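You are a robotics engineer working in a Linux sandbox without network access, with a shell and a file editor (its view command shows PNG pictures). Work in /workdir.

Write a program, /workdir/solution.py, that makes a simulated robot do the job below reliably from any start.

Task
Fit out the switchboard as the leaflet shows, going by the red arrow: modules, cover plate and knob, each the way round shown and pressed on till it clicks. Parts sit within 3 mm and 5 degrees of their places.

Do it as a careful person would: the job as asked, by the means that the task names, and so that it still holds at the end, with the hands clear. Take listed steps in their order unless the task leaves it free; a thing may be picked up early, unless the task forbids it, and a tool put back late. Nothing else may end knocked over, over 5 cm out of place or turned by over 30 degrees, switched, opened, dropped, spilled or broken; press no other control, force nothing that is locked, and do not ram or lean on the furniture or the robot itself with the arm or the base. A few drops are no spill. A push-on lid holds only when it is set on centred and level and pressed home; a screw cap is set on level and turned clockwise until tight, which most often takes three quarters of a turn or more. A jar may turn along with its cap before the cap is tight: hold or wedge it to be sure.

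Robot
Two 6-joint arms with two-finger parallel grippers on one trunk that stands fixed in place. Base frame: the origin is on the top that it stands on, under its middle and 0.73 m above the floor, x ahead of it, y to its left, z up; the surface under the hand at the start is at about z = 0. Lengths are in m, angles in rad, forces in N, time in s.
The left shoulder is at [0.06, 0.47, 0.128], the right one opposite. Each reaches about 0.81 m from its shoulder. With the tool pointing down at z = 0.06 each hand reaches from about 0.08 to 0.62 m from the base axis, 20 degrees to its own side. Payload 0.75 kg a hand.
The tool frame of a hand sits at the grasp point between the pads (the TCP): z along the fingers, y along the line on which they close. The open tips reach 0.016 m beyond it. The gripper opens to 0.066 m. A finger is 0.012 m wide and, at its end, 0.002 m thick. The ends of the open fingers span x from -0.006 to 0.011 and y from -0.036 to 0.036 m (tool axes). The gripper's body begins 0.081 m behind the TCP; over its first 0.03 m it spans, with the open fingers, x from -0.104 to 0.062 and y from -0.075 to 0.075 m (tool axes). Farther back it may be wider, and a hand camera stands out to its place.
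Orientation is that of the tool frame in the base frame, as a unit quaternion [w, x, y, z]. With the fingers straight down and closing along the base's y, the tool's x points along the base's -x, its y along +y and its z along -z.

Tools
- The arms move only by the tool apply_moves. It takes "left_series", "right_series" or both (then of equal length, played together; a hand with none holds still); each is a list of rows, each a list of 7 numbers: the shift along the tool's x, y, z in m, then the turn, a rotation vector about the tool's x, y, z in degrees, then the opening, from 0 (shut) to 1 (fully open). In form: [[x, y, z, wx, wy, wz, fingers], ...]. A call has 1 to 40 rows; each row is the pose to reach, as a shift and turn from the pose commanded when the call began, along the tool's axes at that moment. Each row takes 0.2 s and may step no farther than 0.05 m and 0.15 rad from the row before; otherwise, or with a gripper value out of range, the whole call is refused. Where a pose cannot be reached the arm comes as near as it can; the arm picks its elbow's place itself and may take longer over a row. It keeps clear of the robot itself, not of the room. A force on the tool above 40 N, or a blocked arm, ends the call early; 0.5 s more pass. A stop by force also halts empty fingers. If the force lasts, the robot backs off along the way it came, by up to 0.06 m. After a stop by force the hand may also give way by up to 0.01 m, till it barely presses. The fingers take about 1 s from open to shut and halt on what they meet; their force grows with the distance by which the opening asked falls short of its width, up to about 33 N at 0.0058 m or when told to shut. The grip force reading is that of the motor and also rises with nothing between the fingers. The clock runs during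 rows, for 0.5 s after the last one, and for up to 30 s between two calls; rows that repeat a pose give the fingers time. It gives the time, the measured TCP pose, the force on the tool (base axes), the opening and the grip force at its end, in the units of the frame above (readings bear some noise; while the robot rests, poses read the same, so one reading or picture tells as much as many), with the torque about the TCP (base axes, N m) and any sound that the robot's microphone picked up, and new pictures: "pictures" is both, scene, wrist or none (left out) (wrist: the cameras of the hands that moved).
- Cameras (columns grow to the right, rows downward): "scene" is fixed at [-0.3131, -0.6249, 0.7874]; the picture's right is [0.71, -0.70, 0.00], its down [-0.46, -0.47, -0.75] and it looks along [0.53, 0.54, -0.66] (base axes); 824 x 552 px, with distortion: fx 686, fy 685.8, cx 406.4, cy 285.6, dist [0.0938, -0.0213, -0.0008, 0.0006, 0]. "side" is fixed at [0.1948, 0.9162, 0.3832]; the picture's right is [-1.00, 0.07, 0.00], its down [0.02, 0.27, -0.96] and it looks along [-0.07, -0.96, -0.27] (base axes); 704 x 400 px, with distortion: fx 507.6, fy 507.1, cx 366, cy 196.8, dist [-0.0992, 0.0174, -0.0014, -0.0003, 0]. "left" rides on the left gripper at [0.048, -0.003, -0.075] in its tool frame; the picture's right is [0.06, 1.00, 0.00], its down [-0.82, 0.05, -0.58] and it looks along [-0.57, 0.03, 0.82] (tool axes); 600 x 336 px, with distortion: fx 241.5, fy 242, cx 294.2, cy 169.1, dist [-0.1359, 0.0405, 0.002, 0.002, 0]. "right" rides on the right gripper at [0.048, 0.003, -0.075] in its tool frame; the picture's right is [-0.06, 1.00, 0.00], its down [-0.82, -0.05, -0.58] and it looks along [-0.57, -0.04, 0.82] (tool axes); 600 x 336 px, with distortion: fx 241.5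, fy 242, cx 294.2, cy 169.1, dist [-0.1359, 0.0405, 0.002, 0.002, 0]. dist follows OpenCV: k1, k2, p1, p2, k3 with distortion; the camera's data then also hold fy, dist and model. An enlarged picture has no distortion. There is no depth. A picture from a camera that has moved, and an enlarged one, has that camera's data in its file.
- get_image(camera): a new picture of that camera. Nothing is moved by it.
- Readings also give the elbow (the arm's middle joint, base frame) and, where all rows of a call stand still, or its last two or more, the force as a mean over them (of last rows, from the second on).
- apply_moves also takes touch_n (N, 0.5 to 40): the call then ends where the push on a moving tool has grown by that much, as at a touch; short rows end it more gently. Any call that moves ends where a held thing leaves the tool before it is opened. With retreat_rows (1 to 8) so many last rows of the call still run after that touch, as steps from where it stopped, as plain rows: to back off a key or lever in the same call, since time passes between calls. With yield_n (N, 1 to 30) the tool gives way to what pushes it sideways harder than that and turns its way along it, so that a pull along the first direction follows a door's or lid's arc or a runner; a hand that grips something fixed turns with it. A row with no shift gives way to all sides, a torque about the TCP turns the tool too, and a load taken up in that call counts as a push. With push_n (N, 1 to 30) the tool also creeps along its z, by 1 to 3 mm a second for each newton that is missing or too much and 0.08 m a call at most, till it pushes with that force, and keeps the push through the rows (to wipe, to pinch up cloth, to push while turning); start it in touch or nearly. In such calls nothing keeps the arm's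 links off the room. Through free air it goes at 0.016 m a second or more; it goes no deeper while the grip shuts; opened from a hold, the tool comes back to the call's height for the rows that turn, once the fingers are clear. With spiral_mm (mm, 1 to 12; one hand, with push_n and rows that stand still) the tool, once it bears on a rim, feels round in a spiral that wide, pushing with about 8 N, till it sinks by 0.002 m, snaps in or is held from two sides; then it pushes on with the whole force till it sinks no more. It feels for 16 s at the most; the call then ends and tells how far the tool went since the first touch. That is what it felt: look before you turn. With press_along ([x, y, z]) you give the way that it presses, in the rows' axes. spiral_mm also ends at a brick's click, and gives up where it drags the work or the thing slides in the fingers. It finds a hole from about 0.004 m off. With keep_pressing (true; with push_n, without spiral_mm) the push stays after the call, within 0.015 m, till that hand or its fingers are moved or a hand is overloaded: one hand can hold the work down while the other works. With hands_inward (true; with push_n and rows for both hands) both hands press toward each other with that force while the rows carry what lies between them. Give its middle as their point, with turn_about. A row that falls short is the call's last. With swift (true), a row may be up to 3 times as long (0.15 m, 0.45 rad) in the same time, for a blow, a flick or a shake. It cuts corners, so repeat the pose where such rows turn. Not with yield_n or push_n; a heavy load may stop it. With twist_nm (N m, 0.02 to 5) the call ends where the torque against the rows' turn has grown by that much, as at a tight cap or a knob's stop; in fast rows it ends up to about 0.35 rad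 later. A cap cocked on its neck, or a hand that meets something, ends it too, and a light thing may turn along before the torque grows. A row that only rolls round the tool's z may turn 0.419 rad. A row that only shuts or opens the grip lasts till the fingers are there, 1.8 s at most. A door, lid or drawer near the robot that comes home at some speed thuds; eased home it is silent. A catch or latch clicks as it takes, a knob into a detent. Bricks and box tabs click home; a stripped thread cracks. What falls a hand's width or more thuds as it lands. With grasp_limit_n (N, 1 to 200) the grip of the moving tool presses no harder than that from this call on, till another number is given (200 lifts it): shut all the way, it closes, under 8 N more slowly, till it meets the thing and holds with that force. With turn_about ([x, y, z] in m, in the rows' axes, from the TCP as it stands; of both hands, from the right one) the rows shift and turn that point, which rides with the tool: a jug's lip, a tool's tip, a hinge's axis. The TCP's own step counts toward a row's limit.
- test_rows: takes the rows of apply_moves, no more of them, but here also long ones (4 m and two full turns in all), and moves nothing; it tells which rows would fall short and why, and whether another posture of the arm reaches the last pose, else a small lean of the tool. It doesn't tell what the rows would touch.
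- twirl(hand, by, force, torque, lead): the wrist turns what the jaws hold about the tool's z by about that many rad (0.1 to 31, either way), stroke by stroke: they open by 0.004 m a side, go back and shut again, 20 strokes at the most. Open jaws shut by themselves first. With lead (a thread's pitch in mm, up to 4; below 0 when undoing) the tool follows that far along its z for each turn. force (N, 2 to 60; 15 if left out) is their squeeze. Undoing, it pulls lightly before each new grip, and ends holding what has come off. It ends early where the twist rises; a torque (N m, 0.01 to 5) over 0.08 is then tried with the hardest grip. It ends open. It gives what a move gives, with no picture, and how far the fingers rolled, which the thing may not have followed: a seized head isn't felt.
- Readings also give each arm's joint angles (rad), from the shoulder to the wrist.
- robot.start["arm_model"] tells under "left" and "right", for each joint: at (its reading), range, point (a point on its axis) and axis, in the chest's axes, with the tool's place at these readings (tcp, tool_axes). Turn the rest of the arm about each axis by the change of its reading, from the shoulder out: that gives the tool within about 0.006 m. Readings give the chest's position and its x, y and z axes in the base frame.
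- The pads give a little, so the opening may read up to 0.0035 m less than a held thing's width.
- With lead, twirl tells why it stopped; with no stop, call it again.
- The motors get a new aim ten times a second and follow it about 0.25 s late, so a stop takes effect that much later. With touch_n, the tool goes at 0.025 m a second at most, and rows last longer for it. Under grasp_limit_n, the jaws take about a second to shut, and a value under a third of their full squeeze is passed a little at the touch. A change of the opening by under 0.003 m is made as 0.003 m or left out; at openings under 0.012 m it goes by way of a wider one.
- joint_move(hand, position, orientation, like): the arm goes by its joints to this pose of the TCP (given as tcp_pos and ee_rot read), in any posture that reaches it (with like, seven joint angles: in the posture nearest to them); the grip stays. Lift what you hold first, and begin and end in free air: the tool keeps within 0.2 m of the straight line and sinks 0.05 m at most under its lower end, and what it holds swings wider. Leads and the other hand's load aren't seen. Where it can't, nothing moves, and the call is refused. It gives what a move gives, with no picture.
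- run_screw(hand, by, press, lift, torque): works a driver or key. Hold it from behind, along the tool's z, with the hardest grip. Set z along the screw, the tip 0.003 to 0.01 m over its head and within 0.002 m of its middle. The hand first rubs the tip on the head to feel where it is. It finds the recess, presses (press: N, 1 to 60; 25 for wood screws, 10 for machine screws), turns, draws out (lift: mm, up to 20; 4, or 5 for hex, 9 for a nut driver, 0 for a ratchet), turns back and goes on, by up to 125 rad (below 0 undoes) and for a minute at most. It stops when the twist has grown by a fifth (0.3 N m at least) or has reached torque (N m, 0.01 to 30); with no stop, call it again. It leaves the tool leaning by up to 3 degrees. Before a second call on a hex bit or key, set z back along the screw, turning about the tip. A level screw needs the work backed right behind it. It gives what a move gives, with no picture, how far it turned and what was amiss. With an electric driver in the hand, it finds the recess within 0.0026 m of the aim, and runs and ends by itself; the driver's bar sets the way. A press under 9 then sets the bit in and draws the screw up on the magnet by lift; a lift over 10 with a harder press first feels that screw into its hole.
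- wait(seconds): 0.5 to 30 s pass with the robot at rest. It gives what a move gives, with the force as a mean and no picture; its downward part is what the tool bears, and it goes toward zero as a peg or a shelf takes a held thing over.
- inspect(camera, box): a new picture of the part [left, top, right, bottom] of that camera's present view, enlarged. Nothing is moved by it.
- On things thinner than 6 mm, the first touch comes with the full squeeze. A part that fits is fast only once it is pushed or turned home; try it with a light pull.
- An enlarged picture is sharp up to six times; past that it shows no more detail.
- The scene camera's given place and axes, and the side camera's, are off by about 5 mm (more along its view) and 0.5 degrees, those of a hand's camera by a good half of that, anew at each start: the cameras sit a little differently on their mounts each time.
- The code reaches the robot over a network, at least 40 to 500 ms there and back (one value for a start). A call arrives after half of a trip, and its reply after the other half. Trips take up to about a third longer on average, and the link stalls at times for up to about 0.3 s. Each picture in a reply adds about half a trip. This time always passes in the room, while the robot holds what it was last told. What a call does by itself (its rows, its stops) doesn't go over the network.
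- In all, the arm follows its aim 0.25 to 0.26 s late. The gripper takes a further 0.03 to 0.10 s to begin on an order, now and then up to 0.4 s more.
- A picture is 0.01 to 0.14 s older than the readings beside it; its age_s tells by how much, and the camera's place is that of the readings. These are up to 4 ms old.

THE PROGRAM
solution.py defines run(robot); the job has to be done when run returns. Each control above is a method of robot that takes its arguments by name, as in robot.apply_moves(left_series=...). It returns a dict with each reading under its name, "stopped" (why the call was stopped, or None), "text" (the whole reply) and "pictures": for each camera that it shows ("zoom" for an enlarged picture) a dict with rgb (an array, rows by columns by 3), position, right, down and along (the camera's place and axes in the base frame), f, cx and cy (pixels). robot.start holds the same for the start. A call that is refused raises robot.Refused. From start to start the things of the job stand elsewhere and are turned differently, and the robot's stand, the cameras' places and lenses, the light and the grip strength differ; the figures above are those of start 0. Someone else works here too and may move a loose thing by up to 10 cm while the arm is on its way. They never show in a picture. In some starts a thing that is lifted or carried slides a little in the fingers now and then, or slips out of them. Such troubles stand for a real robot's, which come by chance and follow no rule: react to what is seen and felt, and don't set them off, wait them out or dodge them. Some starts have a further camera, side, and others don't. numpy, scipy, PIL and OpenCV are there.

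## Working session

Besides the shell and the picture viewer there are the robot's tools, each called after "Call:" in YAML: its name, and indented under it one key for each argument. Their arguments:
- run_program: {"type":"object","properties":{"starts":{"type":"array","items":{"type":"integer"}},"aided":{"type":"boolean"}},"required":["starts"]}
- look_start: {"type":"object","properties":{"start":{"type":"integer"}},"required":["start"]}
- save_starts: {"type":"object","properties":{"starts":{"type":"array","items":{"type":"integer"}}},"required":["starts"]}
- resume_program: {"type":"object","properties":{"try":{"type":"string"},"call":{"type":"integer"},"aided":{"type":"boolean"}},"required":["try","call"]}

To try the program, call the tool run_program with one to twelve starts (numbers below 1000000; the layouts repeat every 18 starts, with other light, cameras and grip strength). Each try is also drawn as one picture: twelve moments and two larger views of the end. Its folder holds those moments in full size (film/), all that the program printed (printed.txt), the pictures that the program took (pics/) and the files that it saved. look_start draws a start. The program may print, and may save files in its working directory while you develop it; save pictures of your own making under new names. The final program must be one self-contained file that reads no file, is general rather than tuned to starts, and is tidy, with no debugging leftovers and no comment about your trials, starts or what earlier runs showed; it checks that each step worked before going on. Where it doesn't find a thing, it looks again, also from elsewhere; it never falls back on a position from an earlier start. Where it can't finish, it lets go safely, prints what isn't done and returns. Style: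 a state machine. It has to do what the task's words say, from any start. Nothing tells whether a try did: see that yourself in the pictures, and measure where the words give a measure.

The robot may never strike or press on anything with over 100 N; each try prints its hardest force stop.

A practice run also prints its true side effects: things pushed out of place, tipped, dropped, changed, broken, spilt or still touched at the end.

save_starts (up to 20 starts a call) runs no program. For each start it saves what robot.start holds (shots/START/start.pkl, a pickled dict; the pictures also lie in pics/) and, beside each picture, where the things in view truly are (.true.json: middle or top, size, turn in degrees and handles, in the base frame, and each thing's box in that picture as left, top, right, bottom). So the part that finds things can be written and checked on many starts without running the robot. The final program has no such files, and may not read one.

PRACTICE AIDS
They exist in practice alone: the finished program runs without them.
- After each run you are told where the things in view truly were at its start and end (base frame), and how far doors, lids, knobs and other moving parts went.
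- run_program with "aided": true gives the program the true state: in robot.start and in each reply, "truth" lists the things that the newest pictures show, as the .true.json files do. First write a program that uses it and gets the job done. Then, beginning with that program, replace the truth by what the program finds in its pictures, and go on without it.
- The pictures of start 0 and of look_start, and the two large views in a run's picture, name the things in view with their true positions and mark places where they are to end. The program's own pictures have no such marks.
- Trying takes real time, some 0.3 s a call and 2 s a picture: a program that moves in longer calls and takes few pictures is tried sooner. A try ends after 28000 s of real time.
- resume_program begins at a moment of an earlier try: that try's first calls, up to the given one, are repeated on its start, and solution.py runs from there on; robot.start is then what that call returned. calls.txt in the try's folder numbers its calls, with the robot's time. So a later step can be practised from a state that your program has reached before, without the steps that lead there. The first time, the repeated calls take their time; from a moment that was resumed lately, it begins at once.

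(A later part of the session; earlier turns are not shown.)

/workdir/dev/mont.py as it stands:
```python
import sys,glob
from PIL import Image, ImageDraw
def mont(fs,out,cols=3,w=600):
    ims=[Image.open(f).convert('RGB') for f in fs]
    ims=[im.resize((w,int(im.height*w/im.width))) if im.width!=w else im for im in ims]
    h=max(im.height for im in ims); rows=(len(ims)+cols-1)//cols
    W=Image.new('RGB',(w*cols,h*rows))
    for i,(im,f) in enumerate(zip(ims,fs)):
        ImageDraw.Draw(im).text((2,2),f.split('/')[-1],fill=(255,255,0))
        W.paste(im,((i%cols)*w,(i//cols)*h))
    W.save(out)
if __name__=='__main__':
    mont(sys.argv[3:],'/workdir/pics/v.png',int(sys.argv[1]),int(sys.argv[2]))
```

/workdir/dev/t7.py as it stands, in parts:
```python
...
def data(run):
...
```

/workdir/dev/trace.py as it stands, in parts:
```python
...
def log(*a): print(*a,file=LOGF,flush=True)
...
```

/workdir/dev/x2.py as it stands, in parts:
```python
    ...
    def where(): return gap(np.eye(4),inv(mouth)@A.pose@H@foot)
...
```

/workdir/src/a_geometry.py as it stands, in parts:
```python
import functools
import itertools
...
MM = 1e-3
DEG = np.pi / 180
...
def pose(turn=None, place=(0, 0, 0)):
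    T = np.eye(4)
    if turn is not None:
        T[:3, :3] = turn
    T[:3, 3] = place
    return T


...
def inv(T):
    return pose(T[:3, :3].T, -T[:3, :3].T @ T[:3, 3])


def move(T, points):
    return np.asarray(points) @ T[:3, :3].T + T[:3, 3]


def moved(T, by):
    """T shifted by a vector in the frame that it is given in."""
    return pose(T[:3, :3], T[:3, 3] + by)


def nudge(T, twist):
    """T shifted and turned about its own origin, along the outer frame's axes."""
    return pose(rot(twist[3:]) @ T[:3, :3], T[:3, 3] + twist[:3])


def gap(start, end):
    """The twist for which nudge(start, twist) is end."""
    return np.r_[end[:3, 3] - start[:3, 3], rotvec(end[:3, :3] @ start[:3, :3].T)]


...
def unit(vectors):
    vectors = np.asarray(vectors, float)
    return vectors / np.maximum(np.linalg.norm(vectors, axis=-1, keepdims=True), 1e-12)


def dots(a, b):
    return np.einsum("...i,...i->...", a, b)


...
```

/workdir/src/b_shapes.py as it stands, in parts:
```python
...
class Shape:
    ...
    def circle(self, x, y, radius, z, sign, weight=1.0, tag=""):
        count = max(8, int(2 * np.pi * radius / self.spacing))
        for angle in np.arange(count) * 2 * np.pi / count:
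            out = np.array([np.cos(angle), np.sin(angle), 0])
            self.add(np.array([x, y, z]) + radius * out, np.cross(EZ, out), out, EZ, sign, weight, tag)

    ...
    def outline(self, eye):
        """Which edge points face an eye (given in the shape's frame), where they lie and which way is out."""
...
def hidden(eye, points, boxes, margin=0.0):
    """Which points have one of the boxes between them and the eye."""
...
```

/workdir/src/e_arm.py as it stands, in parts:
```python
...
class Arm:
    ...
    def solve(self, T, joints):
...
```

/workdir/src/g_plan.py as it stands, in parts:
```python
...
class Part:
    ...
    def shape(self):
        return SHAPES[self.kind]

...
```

```bash
cd /workdir; grep -v -E '^   (see|settle|push|descend|grip|sink)|^take_nearest|^choose|truth \[0.184|truth \[0.48|s $' runs/018_start2/trace.txt | cut -c1-170 | head -150
```

```text
get_ready switch call 0 t 0
find_base switch call 6 t 6
   search 1 base z4 n1 1s 0.92 [183.9 8.6 56.2] y-90 t0
survey switch call 23 t 27
   search 6 switch z2 n1 0s 0.93 [233.7 191.4 30.5] y-90 t0 | 0.77 [316.7 248.2 33.6] y-87 t1 | 0.61 [232.0 247.8 33.2] y-84 t2
   search 7 switch z2 n1 1s 0.92 [319.1 251.9 30.3] y-90 t0 | 0.92 [233.9 252.0 30.2] y-90 t0
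   search 8 switch z2 n7 1s 0.93 [234.0 191.9 30.0] y-90 t0 | 0.90 [335.3 168.0 11.6] y5 t82
   plan left 0.2s bench [421.1 507.9 29.4] y120 t10 w45/58 z[0.34 0.03 -0.94] x[0.9 0.1 0.3]
   search 9 switch z-1 n8 1s 0.76 [326.5 163.6 17.6] y166 t67 | 0.67 [328.9 163.7 15.4] y-4 t83 | 0.67 [328.9 163.7 15.4] y-4 t83 | 0.67 [328.9 163.7 15.4] y175 t83
grasp switch call 38 t 47
   plan left 0.5s bench [360.0 439.9 28.3] y30 t0 w45/58 z[0.34 0.12 -0.93] x[0.9 -0.0 0.3]
   plan left 0.1s bench [360.0 439.9 28.3] y30 t0 w45/58 z[0.34 0.12 -0.93] x[0.9 -0.0 0.3]
   search 11 switch z-4 n8 1s 0.74 [327.6 163.2 16.4] y5 t71 | 0.67 [329.3 163.2 14.8] y-172 t83 | 0.67 [329.3 163.2 14.8] y-172 t83
grasp switch call 46 t 53
   blocked by robot
   plan left 1.0s bench [420.0 509.9 28.3] y120 t0 w45/58 z[0.34 0.02 -0.94] x[0.9 0.1 0.3]
set_down switch call 59 t 64
   plan left 0.2s seat w45/58 z[-0.01 -0.0 -1.0] x[0.5 -0.9 -0.0]
   search 16 switch z3 n1 0s 0.82 [415.2 513.7 29.1] y123 t1
grasp switch call 77 t 87
   plan left 0.4s seat w45/58 z[0.0 0.0 -1.0] x[0.5 -0.8 0.0]
insert switch call 89 t 95
   DROP switch [-58.8 39.0 61.2] y0 t1
TROUBLE test drop ['insert:1596', 'descend:771']
   truth [0.217, 0.036, 0.071] -93.0 84
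   truth [0.314, 0.245, 0.021] -90.0 0
   truth [0.229, 0.185, 0.021] -90.0 0
   truth [0.229, 0.245, 0.021] -90.0 0
recover switch call 99 t 107
test drop
press switch call 102 t 109
   off None
the switch is not in its seat
lose switch call 106 t 112
survey switch call 106 t 112
   search 26 switch z39 n46 4s 0.72 [221.5 23.9 72.6] y-96 t65 | 0.69 [222.5 24.9 74.8] y-156 t66 | 0.67 [220.4 34.0 66.1] y16 t112 | 0.64 [221.7 33.3 64.1] y-156 t110
   search 27 switch z57 n46 3s 0.71 [221.0 32.3 63.9] y-68 t112 | 0.70 [222.0 42.1 81.0] y-162 t113 | 0.67 [222.2 28.1 80.3] y74 t70
   plan left 0.2s bench [360.0 439.9 28.3] y30 t0 w45/58 z[-0.09 0.34 -0.94] x[-0.0 0.9 0.3]
   search 30 switch z50 n8 1s 0.71 [220.8 35.0 64.9] y36 t99 | 0.65 [221.5 34.8 66.9] y131 t106
grasp switch call 116 t 141
   blocked by robot
   blocked by robot
   blocked by robot
   blocked by robot
   plan left 2.6s bench [348.7 433.4 10.9] y30 t83 w33/47 z[0.02 -0.16 -0.99] x[-1.0 -0.1 -0.0]
   plan left 0.1s bench [420.0 509.9 28.3] y90 t0 w35/49 z[0.06 -0.76 -0.64] x[0.1 -0.6 0.8]
   search 33 switch z52 n8 1s 0.92 [222.1 27.3 71.0] y-84 t83 | 0.92 [222.1 27.3 71.0] y-84 t83 | 0.92 [222.1 27.3 71.0] y-84 t83
grasp switch call 131 t 153
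TROUBLE a pose is out of reach ['grasp:1532', 'plan:1126', 'set_aside:1116', 'allowed:1529', 'clears_robot:797', 'reach:709']
   truth [0.217, 0.036, 0.071] -93.0 84
   truth [0.314, 0.245, 0.021] -90.0 0
   truth [0.229, 0.185, 0.021] -90.0 0
   truth [0.229, 0.245, 0.021] -90.0 0
recover switch call 132 t 155
a pose is out of reach
survey switch call 135 t 157
   search 34 switch z2 n1 0s 0.93 [233.7 191.4 30.5] y-90 t0 | 0.73 [316.8 248.1 33.6] y-86 t1 | 0.62 [231.9 247.6 33.4] y-85 t2
   search 35 switch z2 n1 1s 0.92 [319.2 252.0 30.2] y-90 t0 | 0.92 [233.9 252.0 30.2] y-90 t0
   search 36 switch z2 n7 1s 0.93 [234.0 191.9 30.0] y-90 t0
   search 37 switch z2 n7 1s 0.92 [319.5 252.5 29.8] y-90 t0 | 0.92 [234.1 252.3 29.9] y-90 t0
approach switch call 144 t 176
   plan left 0.1s seat w45/58 z[0.0 -0.0 -1.0] x[0.0 1.0 0.0]
   search 38 switch z0 n1 0s 0.88 [231.9 187.7 33.0] y-90 t1
grasp switch call 149 t 182
   plan left 0.6s seat w45/58 z[0.0 0.0 -1.0] x[-0.0 1.0 0.0]
insert switch call 159 t 191
press switch call 190 t 229
   off [-0.1 0.0 1.5][-0.6 -0.2 0.1]
   ! ['heard: snap']
   off [0.0 -0.0 0.4][-0.7 -0.3 0.2]
approach switch call 209 t 248
   plan left 0.3s seat w45/58 z[-0.01 -0.0 -1.0] x[-0.1 1.0 -0.0]
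   search 48 switch z3 n1 0s 0.79 [231.0 248.5 32.7] y-90 t1
grasp switch call 215 t 253
   plan left 0.6s seat w45/58 z[0.0 0.0 -1.0] x[-0.0 1.0 0.0]
insert switch call 225 t 261
   DROP switch [-36.0 35.9 58.7] y0 t1
TROUBLE test drop ['insert:1599', 'descend:772']
   truth [0.215, 0.032, 0.071] -90.0 83
   truth [0.314, 0.245, 0.021] -90.0 0
   truth [0.221, 0.061, 0.059] -90.0 0
   truth [0.183, 0.155, 0.03] -104.0 125
recover switch call 241 t 279
test drop
press switch call 244 t 281
   off None
the switch is not in its seat
lose switch call 248 t 284
survey switch call 248 t 284
   search 61 switch z57 n46 3s 0.73 [220.4 23.1 76.0] y-81 t70
   search 63 switch z2 n46 5s 0.83 [178.0 165.8 16.7] y-104 t125 | 0.81 [175.9 162.5 20.3] y-103 t124 | 0.80 [174.1 159.7 23.4] y77 t124 | 0.63 [213.7 161.0 37.0] y-104 t
   search 64 switch z24 n46 5s 0.70 [163.7 143.5 41.4] y80 t123
   search 65 switch z39 n46 5s 0.62 [153.6 127.7 59.2] y81 t123
   plan left 0.1s bench [420.0 509.9 28.3] y60 t0 w45/58 z[0.02 0.34 -0.94] x[-0.1 0.9 0.3]
   search 71 switch z56 n8 1s 0.74 [219.5 23.0 73.7] y-125 t86
   plan left 0.2s bench [361.1 437.9 29.4] y-60 t10 w35/49 z[-0.08 0.49 -0.86] x[-0.0 0.9 0.5]
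   search 73 switch z60 n8 1s 0.64 [220.1 23.0 75.6] y94 t70
grasp switch call 270 t 354
   plan left 0.6s bench [420.0 509.9 28.3] y90 t0 w45/58 z[-0.0 0.34 -0.94] x[-0.0 0.9 0.3]
TROUBLE a pose is out of reach ['grasp:1538', 'settle:757', 'go:746', 'reach:709']
   truth [0.215, 0.032, 0.071] -90.0 83
   truth [0.314, 0.245, 0.021] -90.0 0
   truth [0.221, 0.061, 0.059] -90.0 0
   truth [0.183, 0.155, 0.03] -104.0 125
recover switch call 276 t 358
a pose is out of reach
survey switch call 279 t 360
   search 75 switch z2 n1 0s 0.66 [316.7 247.7 33.5] y-85 t2
   search 76 switch z2 n1 0s 0.92 [319.1 251.8 30.4] y-90 t0
   search 77 switch z2 n7 1s 0.93 [318.9 251.6 30.5] y-90 t0
   search 78 switch z2 n7 1s 0.92 [319.4 252.2 30.0] y-90 t0
approach switch call 288 t 378
   plan left 0.2s seat w45/58 z[-0.01 -0.0 -1.0] x[-0.1 1.0 -0.0]
   search 79 switch z3 n1 1s 0.80 [314.6 247.4 32.8] y-90 t1
grasp switch call 293 t 384
   plan left 0.5s seat w45/58 z[0.0 0.0 -1.0] x[-0.0 1.0 0.0]
insert switch call 303 t 391
   ! ['stopped in row 6 (left hand): the force on the tool passed its limit at 47 N (the readings are from after the stop); the commanded pose is now the m
TROUBLE stopped in row 6 (left hand): the force on the tool passed its limit at 47 N (the readings are from after the stop); the commanded pose is now the measured one ['
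   truth [0.211, 0.026, 0.07] -103.0 83
   truth [0.221, 0.048, 0.093] -91.0 12
   truth [0.221, 0.061, 0.059] -90.0 0
   truth [0.183, 0.155, 0.03] -104.0 125
recover switch call 331 t 427
stopped in row 6 (left hand): the force on the tool passed its limit at 47 N (the readings are from after the stop); the commanded pose is now the measured one
set_down switch call 333 t 430
   plan left 0.1s seat w45/58 z[-0.0 0.0 -1.0] x[-1.0 -0.0 0.0]
   search 87 switch z-12 n1 0s 0.86 [354.9 437.8 28.5] y2 t1
grasp switch call 349 t 445
   plan left 0.5s seat w45/58 z[0.0 0.0 -1.0] x[-1.0 -0.0 0.0]
insert switch call 359 t 452
press switch call 417 t 547
   off None
the switch is not in its seat
lose switch call 421 t 551
survey switch call 421 t 551
   search 103 switch z24 n46 3s 0.66 [230.0 -13.6 49.4] y178 t119
   search 104 switch z39 n46 3s 0.80 [223.5 47.8 88.1] y-80 t30 | 0.71 [226.3 -6.8 62.9] y162 t119 | 0.71 [228.7 -5.1 64.1] y-179 t120 | 0.69 [221.4 46.6 86.2] y98 t31
   search 105 switch z57 n46 3s 0.75 [225.3 47.9 87.8] y102 t35 | 0.72 [220.6 47.2 87.9] y98 t33 | 0.66 [224.3 -0.5 74.2] y-27 t119
   search 106 switch z69 n46 5s 0.63 [224.4 10.7 92.2] y-179 t120
   plan left 0.2s seat w45/58 z[-0.12 -0.19 -0.98] x[-0.1 1.0 -0.2]
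   search 108 switch z55 n8 1s 0.79 [223.4 45.6 87.6] y-82 t10
grasp switch call 431 t 580
   plan left 0.6s seat w45/58 z[-0.12 0.16 -0.98] x[-0.1 1.0 0.2]
insert switch call 443 t 590
press switch call 468 t 615
   off [-0.0 -0.0 1.6][-1.1 0.1 0.6]
   ! ['heard: snap']
   off [0.1 -0.1 0.4][-1.2 0.1 0.3]
   plan right 0.5s bench [366.5 -451.4 10.9] y120 t83 w35/49 z[0.33 0.26 -0.91] x[0.6 -0.8 -0.0]
```

```bash
cd /workdir; grep -v -E '^   (see|settle|push|descend|grip|sink)|^take_nearest|^choose|truth \[0.184|truth \[0.48|s $' runs/018_start4/trace.txt | cut -c1-170 | head -130
```

```text
get_ready switch call 0 t 0
find_base switch call 6 t 4
   search 1 base z4 n1 1s 0.89 [179.8 5.7 64.8] y-89 t0
survey switch call 23 t 25
   search 6 switch z6 n1 1s 0.96 [309.3 245.8 33.9] y-89 t0 | 0.95 [223.8 244.9 34.1] y-90 t0 | 0.93 [224.3 184.6 34.1] y-90 t0
   search 7 switch z6 n1 1s 0.95 [309.7 246.3 33.5] y-90 t0 | 0.95 [224.2 245.4 33.7] y-90 t0
   search 8 switch z6 n7 1s 0.96 [309.8 246.4 33.4] y-90 t0 | 0.93 [224.7 185.0 33.7] y-90 t0 | 0.88 [331.8 168.5 14.1] y-174 t94
   plan left 0.4s bench [353.7 428.8 14.7] y60 t83 w45/58 z[-0.0 0.0 -1.0] x[1.0 0.1 0.0]
   search 9 switch z3 n8 1s 0.66 [327.8 163.3 15.6] y150 t74 | 0.62 [333.4 163.6 14.8] y8 t100 | 0.62 [333.4 163.6 14.8] y8 t100 | 0.62 [333.4 163.6 14.8] y-172 t100
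grasp switch call 38 t 44
   plan left 0.4s bench [421.3 512.1 33.2] y60 t10 w45/58 z[0.17 0.19 -0.97] x[1.0 0.0 0.2]
set_down switch call 50 t 52
   plan left 0.1s seat w45/58 z[0.01 -0.0 -1.0] x[-0.5 -0.9 0.0]
   search 14 switch z-3 n8 1s 0.78 [429.3 502.7 29.4] y-116 t7 | 0.78 [429.3 502.7 29.4] y-116 t7
grasp switch call 67 t 76
   plan left 0.6s seat w45/58 z[0.02 -0.01 -1.0] x[0.4 0.9 -0.0]
insert switch call 82 t 88
   DROP switch [-55.6 38.8 68.3] y0 t1
TROUBLE test drop ['insert:1596', 'descend:773']
   truth [0.221, 0.062, 0.06] -91.0 0
   truth [0.314, 0.245, 0.021] -90.0 0
   truth [0.229, 0.185, 0.021] -90.0 0
   truth [0.229, 0.245, 0.021] -90.0 0
recover switch call 93 t 99
test drop
press switch call 96 t 100
   off [0.1 0.3 1.4][-0.6 -0.1 -0.5]
   ! ['heard: snap']
   off [0.1 -0.0 0.3][-0.6 -0.2 -0.5]
approach switch call 115 t 115
   plan left 0.2s seat w45/58 z[0.0 0.0 -1.0] x[-0.0 1.0 0.0]
   search 22 switch z4 n1 1s 0.93 [224.6 181.7 34.7] y-89 t1
grasp switch call 121 t 119
   plan left 0.5s seat w45/58 z[0.0 0.0 -1.0] x[-0.0 1.0 0.0]
approach switch call 125 t 121
   plan left 0.3s seat w45/58 z[0.01 0.0 -1.0] x[-0.0 1.0 0.0]
   search 25 switch z4 n1 0s 0.85 [278.1 176.1 34.4] y-91 t1
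approach switch call 133 t 126
   plan left 0.1s seat w45/58 z[0.01 -0.0 -1.0] x[0.0 1.0 -0.0]
   search 26 switch z4 n1 0s 0.93 [278.3 176.3 34.7] y-90 t1
grasp switch call 138 t 128
   plan left 0.4s seat w45/58 z[0.0 0.0 -1.0] x[0.0 1.0 0.0]
insert switch call 148 t 136
   DROP switch [-33.9 38.8 47.6] y0 t0
TROUBLE test drop ['insert:1596', 'descend:774']
   truth [0.221, 0.061, 0.059] -91.0 0
   truth [0.314, 0.245, 0.021] -90.0 0
   truth [0.221, 0.039, 0.06] -89.0 0
   truth [0.229, 0.245, 0.021] -90.0 0
recover switch call 160 t 147
test drop
press switch call 163 t 150
   off [-0.1 0.1 1.3][-0.9 -0.1 0.8]
   ! ['heard: snap']
   off [0.1 0.0 0.2][-0.9 -0.1 0.5]
approach switch call 183 t 166
   plan left 0.2s seat w45/58 z[0.0 0.0 -1.0] x[-0.0 1.0 0.0]
   search 34 switch z4 n1 0s 0.87 [224.9 241.4 33.8] y-89 t1
grasp switch call 189 t 170
   plan left 0.5s seat w45/58 z[0.0 0.0 -1.0] x[-0.0 1.0 0.0]
insert switch call 200 t 176
   DROP switch [-241.2 47.3 69.7] y1 t1
   ! ['heard: thud']
TROUBLE test drop ['insert:1593', 'travel:1261', 'go:748']
   truth [0.221, 0.061, 0.059] -91.0 0
   truth [0.314, 0.245, 0.021] -90.0 0
   truth [0.221, 0.039, 0.059] -90.0 0
   truth [0.205, 0.246, 0.025] -90.0 73
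recover switch call 204 t 181
test drop
lose switch call 207 t 183
survey switch call 207 t 183
   search 38 switch z6 n46 4s 0.91 [190.2 241.7 27.5] y90 t74
   plan left 0.1s bench [420.2 510.1 32.1] y0 t0 w21/35 z[0.34 -0.0 -0.94] x[0.9 -0.0 0.3]
   search 39 switch z2 n8 1s 0.85 [187.0 244.1 29.8] y88 t71 | 0.85 [187.0 244.1 29.8] y-92 t71 | 0.79 [187.8 243.1 28.5] y90 t75
grasp switch call 216 t 194
   plan left 0.6s bench [420.2 510.1 32.1] y0 t0 w21/35 z[0.34 0.02 -0.94] x[0.9 -0.0 0.3]
set_down switch call 227 t 202
   plan left 0.1s seat w45/58 z[-0.0 -0.0 -1.0] x[-1.0 0.0 0.0]
   search 44 switch z-5 n1 0s 0.88 [431.6 510.1 29.9] y179 t3
grasp switch call 246 t 227
TROUBLE a pose is out of reach ['grasp:1532', 'plan:1124', 'allowed:1529', 'clears_robot:797', 'reach:709']
   truth [0.221, 0.061, 0.059] -91.0 0
   truth [0.314, 0.245, 0.021] -90.0 0
   truth [0.221, 0.039, 0.059] -90.0 0
   truth [0.429, 0.51, 0.017] 178.0 0
recover switch call 247 t 229
a pose is out of reach
survey switch call 250 t 231
   search 45 switch z6 n1 0s 0.96 [309.1 245.6 34.1] y-89 t0
   search 46 switch z6 n1 0s 0.95 [309.5 246.1 33.7] y-90 t0
   search 47 switch z6 n7 1s 0.96 [309.5 246.2 33.6] y-90 t0
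   search 48 switch z6 n7 1s 0.95 [310.0 246.6 33.3] y-90 t0
approach switch call 259 t 251
   plan left 0.2s seat w45/58 z[-0.0 -0.0 -1.0] x[-0.0 1.0 0.0]
   search 49 switch z4 n1 0s 0.87 [311.9 241.9 33.7] y-89 t1
grasp switch call 264 t 257
   plan left 0.5s seat w45/58 z[0.0 0.0 -1.0] x[-0.0 1.0 0.0]
insert switch call 274 t 264
press switch call 305 t 298
   off [-0.1 -0.2 1.4][-0.8 -0.1 0.9]
   ! ['heard: snap']
   off [0.0 -0.1 0.2][-0.9 -0.1 0.6]
survey switch call 324 t 312
   search 60 switch z6 n7 1s 0.72 [131.9 166.2 21.6] y-7 t89
   plan left 0.3s bench [420.2 510.1 32.1] y120 t0 w45/58 z[-0.06 -0.6 -0.8] x[0.1 -0.8 0.6]
   blocked by robot
   blocked by robot
survey switch call 356 t 350
   search 67 switch z6 n7 1s 0.63 [76.5 -313.9 32.0] y142 t51
   plan right 0.2s bench [360.2 -439.9 32.1] y30 t0 w21/35 z[-0.09 -0.15 -0.98] x[-0.6 -0.8 0.2]
survey switch call 449 t 441
   search 72 switch z6 n46 4s 0.69 [380.3 20.2 35.4] y-118 t112
   search 73 switch z27 n46 4s 0.71 [376.5 32.1 51.5] y-117 t112
   search 74 switch z43 n46 5s 0.70 [372.6 45.5 68.6] y63 t112
   search 75 switch z61 n46 4s 0.64 [369.5 55.6 81.6] y-116 t112
   plan left 0.4s bench [348.9 433.6 14.7] y30 t83 w33/47 z[0.39 0.09 -0.92] x[0.2 1.0 0.2]
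survey switch call 599 t 628
   search 89 switch z43 n46 4s 0.63 [193.8 -167.1 68.5] y0 t89
   search 90 switch z61 n46 5s 0.63 [197.4 -166.7 85.5] y-1 t89
   search 91 switch z73 n46 5s 0.62 [197.9 -166.6 91.8] y4 t89
   plan right 0.2s bench [420.2 -509.9 32.1] y0 t0 w21/35 z[-0.22 0.69 -0.69] x[0.2 0.7 0.7]
survey switch call 753 t 851
   search 95 switch z6 n7 1s 0.65 [54.1 -33.6 29.6] y-89 t71
   plan right 0.2s None
   plan left 0.2s None
survey switch call 784 t 897
   search 113 switch z6 n46 5s 0.73 [-20.7 -0.7 39.2] y-127 t50 | 0.71 [-22.2 -3.7 35.3] y138 t51 | 0.67 [2.4 -3.0 35.3] y52 t51 | 0.66 [-10.9 -3.7 35.0] y156 t51
   search 117 switch z73 n46 5s 0.70 [-10.1 54.5 106.4] y50 t51
   plan left 0.2s None
```

```bash
cd /workdir; python3 dev/mont.py 3 600 runs/018_start0/d051_* runs/018_start0/d077_* runs/018_start0/d155_* runs/018_start2/d026_* runs/018_start2/d033_* runs/018_start2/d063_* runs/018_start2/d009_* runs/018_start4/d009_* runs/018_start0/d054_*
```

```text
(no output)
```

View /workdir/pics/v.png

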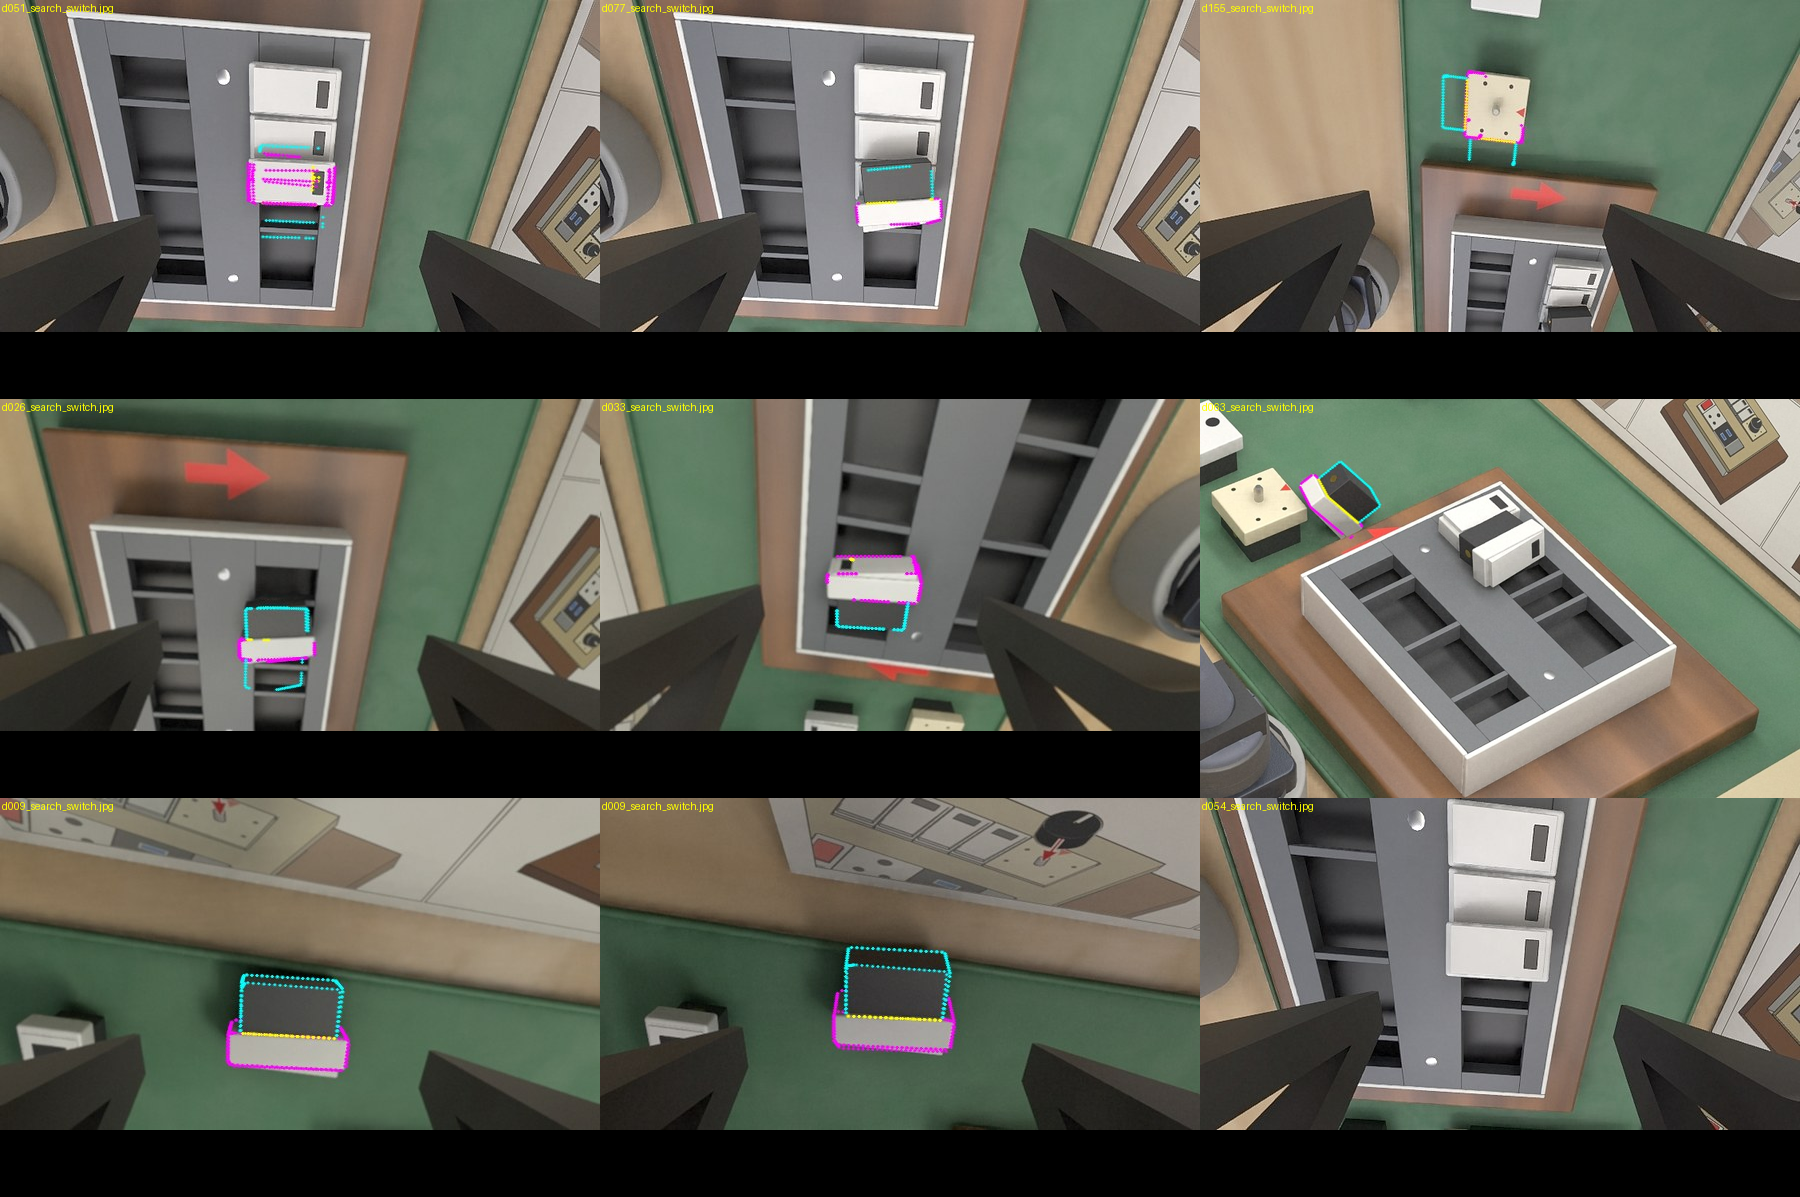

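```bash
cd /workdir; cp -r src dev/src_v2; cat dev/ed.py; cat > src/c_vision.py <<'EOF'


# ------------------------------------------------------------------ vision

DARK = 25.0
PIXEL_NOISE = 1.5


def lookup(image, uv):
    """The image's values at any array of pixel positions."""
    flat = np.asarray(uv, np.float32).reshape(-1, 2)
    count = len(flat)
    flat = np.vstack([flat, np.zeros((-count % 1024 or 1024, 2), np.float32)]).reshape(-1, 1024, 2)
    values = cv2.remap(image, flat, None, cv2.INTER_LINEAR, borderMode=cv2.BORDER_REPLICATE)
    return values.reshape(-1, *image.shape[2:])[:count].reshape(*uv.shape[:-1], *image.shape[2:])


class Picture:
    """A picture with its lens, and with its camera's pose as it was read and as it is believed to be."""

    def __init__(self, data):
        self.rgb = np.asarray(data["rgb"])
        self.size = np.array(self.rgb.shape[1::-1])
        self.focal = np.array([data["f"], data.get("fy", data["f"])], float)
        self.centre = np.array([data["cx"], data["cy"]], float)
        self.distortion = np.array(data.get("dist", np.zeros(5)), float)
        axes = np.column_stack([data["right"], data["down"], data["along"]])
        self.pose = self.read_pose = pose(Rotation.from_matrix(axes).as_matrix(), data["position"])
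        self.smooth = cv2.GaussianBlur(self.rgb.astype(np.float32), (0, 0), 0.8)
        self.blind = np.zeros(self.rgb.shape[:2], np.float32)

    @property
    def eye(self):
        return self.pose[:3, 3]

    def project(self, points):
        points = (points - self.eye) @ self.pose[:3, :3]
        flat = points[..., :2] / np.maximum(points[..., 2:], 1e-3)
        if self.distortion.any():
            k1, k2, p1, p2, k3 = self.distortion
            x, y = flat[..., 0], flat[..., 1]
            r2 = np.minimum(x * x + y * y, 3.5)
            radial = 1 + r2 * (k1 + r2 * (k2 + r2 * k3))
            flat = np.stack([x * radial + 2 * p1 * x * y + p2 * (r2 + 2 * x * x),
                             y * radial + 2 * p2 * x * y + p1 * (r2 + 2 * y * y)], axis=-1)
        return flat * self.focal + self.centre

    def scale(self, points):
        """Pixels to a millimetre at these points."""
        return MM * self.focal[0] / max(np.median((points - self.eye) @ self.pose[:3, 2]), 0.02)

    def shows(self, uv, border=3):
        inside = ((uv >= border) & (uv < self.size - 1 - border)).all(axis=-1)
        return inside & (lookup(self.blind, uv) < 0.5)

    def clear(self, points, others):
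        """Which points are in the picture and not behind the other things, given as shapes with their poses."""
        clear = self.shows(self.project(points))
        for other, T in others:
            back = inv(T)
            clear &= ~hidden(move(back, self.eye), move(back, points), other.boxes, 1.2 * MM)
        return clear

    def without(self, shape, T):
        """A copy that is blind to the edges of a known thing, so that they are not taken for another's."""
        edges, picture = Edges(self, shape, T), copy.copy(self)
        ends = [self.project(move(T, edges.local + k * shape.spacing * MM * edges.along)) for k in (-0.6, 0.6)]
        picture.blind = cv2.polylines(self.blind.copy(), np.stack(ends, axis=1).round().astype(np.int32), False, 1.0,
                                      2 + int(2 * self.scale(T[:3, 3])))
        return picture

    def colours(self, points):
        return lookup(self.smooth, self.project(points))


class Edges:
    """The edge points of a shape that a picture shows when the shape has the pose T."""

    def __init__(self, picture, shape, T, others=(), limit=None):
        eye = move(inv(T), picture.eye)
        seen, point, across = shape.outline(eye)
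        index = np.flatnonzero(seen)
        index = index[~hidden(eye, point[index], shape.boxes)]
        facing = len(index)
        index = index[picture.clear(move(T, point[index]), others)]
        self.share = len(index) / max(facing, 1)
        if limit and len(index) > limit:
            index = index[np.linspace(0, len(index) - 1, limit).astype(int)]
        self.local, self.across, self.along = point[index], across[index], shape.along[index]
        self.tags, self.sign, self.weight = shape.tags[index], shape.sign[index], shape.weight[index]
        self.picture = picture

    def __len__(self):
        return len(self.local)

    def image(self, T):
        """Their pixels and outward normals."""
        uv, ahead, outside = (self.picture.project(move(T, self.local + step))
                              for step in (0, self.along * 1e-4, self.across * 1e-4))
        normal = unit(ahead - uv)[:, ::-1] * [1, -1]
        return uv, normal * np.sign(dots(normal, outside - uv))[:, None]

    def measure(self, T, reach):
        """For each point: how far its edge moves with the pose, how far off the picture's edge lies, how strong
        that is, and how many pixels the reach (mm) of the search is."""
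        uv, normal = self.image(T)
        points = move(T, self.local)
        reach = max(2.0, reach * self.picture.scale(points))
        steps = np.arange(-np.ceil(reach) - 4, np.ceil(reach) + 4.01, 0.5)
        line = uv[:, None] + steps[:, None] * normal[:, None]
        aside = normal[:, None, ::-1] * [1, -1]
        profile = sum(lookup(self.picture.smooth, line + k * aside) for k in (-1.5, 0, 1.5)) / 3
        change = gaussian_filter1d(profile, 1.4, axis=1, order=1) * 7
        change /= gaussian_filter1d(profile, 8, axis=1).mean(axis=2, keepdims=True) + DARK
        response = np.where(self.sign[:, None] == 0, np.sqrt((change ** 2).mean(axis=2)),
                            change.mean(axis=2) * self.sign[:, None])
        peak = np.zeros(response.shape, bool)
        peak[:, 1:-1] = (response[:, 1:-1] >= response[:, :-2]) & (response[:, 1:-1] > response[:, 2:])
        peak &= (np.abs(steps) <= reach) & (response > 0)
        merit = np.where(peak, np.sqrt(np.abs(response)) * np.exp(-0.5 * (steps / (0.7 * reach)) ** 2), 0)
        rows, best = np.arange(len(uv)), np.clip(merit.argmax(axis=1), 1, len(steps) - 2)
        before, at, after = (response[rows, best + k] for k in (-1, 0, 1))
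        offset = steps[best] + 0.5 * np.clip(0.5 * (after - before) / np.maximum(2 * at - before - after, 1e-6), -1, 1)
        found = merit.max(axis=1) > 0
        linear = np.stack([dots(self.picture.project(points + 1e-5 * axis) - uv, normal) / 1e-5
                           for axis in np.eye(3)], axis=1)
        return (np.c_[linear, np.cross(points - T[:3, 3], linear)], np.where(found, offset, 0),
                np.where(found, at, 0), np.full(len(uv), reach))


def stiffness(shifts, turns):
    """How firmly a pose is held: the inverse variances for these spreads (mm, degrees) along the axes."""
    return np.diag(np.r_[np.multiply(shifts, MM) * np.ones(3), np.multiply(turns, DEG) * np.ones(3)] ** -2.0)


class Fit:
    """A shape's pose, refined until its edges lie on those of one or more pictures.

    quality is the share of its edge points that found an edge, and seen the share of them in view.
    """

    def __init__(self, pictures, shape, T, hold, reaches, others=(), limit=400):
        self.pose, self.quality, self.seen = T, 0.0, 0.0
        self.tags, self.hits = np.array([]), np.array([])
        for reach in reaches:
            views = [Edges(picture, shape, self.pose, others, limit) for picture in pictures]
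            views = [edges for edges in views if len(edges) >= 8]
            if not views:
                return
            rows, offsets, strengths, width = map(np.concatenate, zip(*(e.measure(self.pose, reach) for e in views)))
            weights = np.concatenate([edges.weight for edges in views])
            trust = np.clip((strengths - 0.03) / 0.15, 0, 1)
            left = offsets
            for scale in (0.6, 0.4, 0.3, 0.25, 0.25):
                weighed = rows.T * (weights * trust / (1 + (left / (scale * width)) ** 2) ** 2) / PIXEL_NOISE ** 2
                step = np.linalg.solve(weighed @ rows + hold, weighed @ offsets + hold @ gap(self.pose, T))
                left = offsets - rows @ step
            self.pose = nudge(self.pose, step)
        self.tags = np.concatenate([edges.tags for edges in views])
        self.hits = trust * np.exp(-(left / (0.6 * width)) ** 2)
        self.quality = float(np.average(self.hits, weights=weights))
        self.seen = max(edges.share for edges in views)

    def share(self, tag):
        """The quality of the edges with this tag; None if hardly any of them are in view."""
        chosen = self.tags == tag
        return float(self.hits[chosen].mean()) if chosen.sum() >= 6 else None


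def best_fit(fits):
    return max(fits, key=lambda fit: fit.quality)


class Plan:
    """A picture redrawn on a plane, with how strong an edge of each direction is at each place."""

    WAYS = 16

    def __init__(self, picture, plane, half, step):
        self.plane, self.eye, self.step, self.middle = plane, picture.eye, step, int(half / step)
        size = 2 * self.middle + 1
        axis = (np.arange(2 * size) - size + 0.5) * step / 2
        uv = picture.project(move(plane, np.stack([*np.meshgrid(axis, axis), np.zeros((2 * size,) * 2)], axis=-1)))
        self.visible = cv2.erode(picture.shows(uv).astype(np.uint8), np.ones((5, 5), np.uint8))[::2, ::2] > 0
        level = cv2.GaussianBlur(np.log(lookup(picture.smooth, uv) + DARK), (0, 0), 1.0)
        level = cv2.resize(level, (size, size), interpolation=cv2.INTER_AREA)
        right, down = (cv2.Sobel(level, cv2.CV_32F, *way, scale=0.25) for way in ((1, 0), (0, 1)))
        signed, unsigned = [], []
        for angle in np.arange(self.WAYS) * 2 * np.pi / self.WAYS:
            cos, sin = float(np.cos(angle)), float(np.sin(angle))
            change, askew = right * cos + down * sin, np.sqrt(((down * cos - right * sin) ** 2).mean(axis=-1))
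            signed.append(self.spread(change.mean(axis=-1) - askew))
            unsigned.append(self.spread(np.sqrt((change ** 2).mean(axis=-1)) - askew))
        self.maps = np.array([unsigned, signed, np.roll(signed, self.WAYS // 2, axis=0)])

    def spread(self, response):
        response = np.tanh(np.maximum(response, 0) / 0.15)
        response = 0.5 * response + 0.5 * cv2.dilate(response, np.ones((3, 3), np.uint8))
        return np.where(self.visible, response, np.float32(0.25))

    def project(self, points):
        eye, rays = move(inv(self.plane), self.eye), (points - self.eye) @ self.plane[:3, :3]
        return (eye - rays * eye[2] / rays[..., 2:])[..., :2] / self.step + self.middle

    def clear(self, points, others):
        return np.ones(len(points), bool)

    def probes(self, shape, T):
        """The sign, direction, place and weight of some edge points of a shape."""
        edges = Edges(self, shape, T, limit=90)
        uv, normal = edges.image(T)
        ways = np.round(np.arctan2(normal[:, 1], normal[:, 0]) * self.WAYS / (2 * np.pi)).astype(int) % self.WAYS
        return edges.sign.astype(int), ways, np.round(uv).astype(int), edges.weight / edges.weight.sum()

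    def scores(self, shape, T, shifts):
        """How well a shape matches at each of these shifts from a pose."""
        signs, ways, uv, weights = self.probes(shape, T)
        steps = np.round(self.project(T[:3, 3] + shifts) - self.project(T[:3, 3])).astype(int)
        u, v = np.clip(uv + steps[:, None], 0, 2 * self.middle).transpose(2, 0, 1)
        return self.maps[signs, ways, v, u] @ weights

    def sweep(self, shape, poses, half, count, taken=()):
        """Slides the shape over the plane in each of the poses. Returns the best scores with their poses."""
        span = int(half / self.step)
        size, room = 2 * span + 1, self.middle - span
        best, chosen = np.zeros((size, size), np.float32), np.zeros((size, size), int)
        for number, T in enumerate(poses):
            signs, ways, uv, weights = self.probes(shape, T)
            score = np.zeros_like(best)
            for sign, way, (u, v), weight in zip(signs, ways, np.clip(uv - span, 0, 2 * room), weights):
                score = cv2.scaleAdd(self.maps[sign, way, v:v + size, u:u + size], weight, score)
            chosen[score > best] = number
            best = np.maximum(best, score)
        for point in taken:
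            u, v = self.project(point) - room
            cv2.circle(best, (int(u), int(v)), int(15 * MM / self.step), 0, -1)
        finds = []
        while len(finds) < count and best.max() > 0.3:
            v, u = np.unravel_index(best.argmax(), best.shape)
            offset = self.plane[:3, :2] @ [u - span, v - span] * self.step
            finds.append((float(best[v, u]), moved(poses[chosen[v, u]], offset)))
            cv2.circle(best, (int(u), int(v)), 5, 0, -1)
        return finds
EOF
sed -i 's/^import functools/import copy\nimport functools/' src/a_geometry.py; grep -n "def look" -A22 src/e_arm.py | head -5; grep -n "solid\|boxes" src/d_parts.py
```

```text
def sub(f,a,b,n=1):
    f=f if '/' in f else __import__('glob').glob('/workdir/src/%s_*.py'%f)[0]
    s=open(f).read(); assert s.count(a)>=1,(f,a); assert n==0 or s.count(a)==1,('many',f,a); open(f,'w').write(s.replace(a,b))
def between(f,a,b,new):
    f=f if '/' in f else __import__('glob').glob('/workdir/src/%s_*.py'%f)[0]
    s=open(f).read(); i=s.index(a); j=s.index(b,i) if b else len(s); open(f,'w').write(s[:i]+new+s[j:])
227:    def look(self, points=None):
228-        """A picture from the hand, enlarged to just hold these points."""
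229-        if points is None:
230-            data = self.robot.get_image(camera=self.side)["pictures"][self.side]
231-        else:
48:        shape.solid((-9.3, -19.7, 0), (9.3, 0, 2.3))
49:        shape.solid((-9.3, 0, 0), (9.3, 19.7, 1.0))
64:        shape.solid((-3, -3, 0), (3, 3, SHAFT))
82:        shape.solid((-91.7, low + 0.3, -9.7), (91.7, high - 0.3, -0.3))
84:        shape.solid((low + 0.3, -81.7, -9.7), (high - 0.3, 81.7, -0.3))
97:        shape.solid((-x, -y, -15.7), (x, y, -0.3))
```

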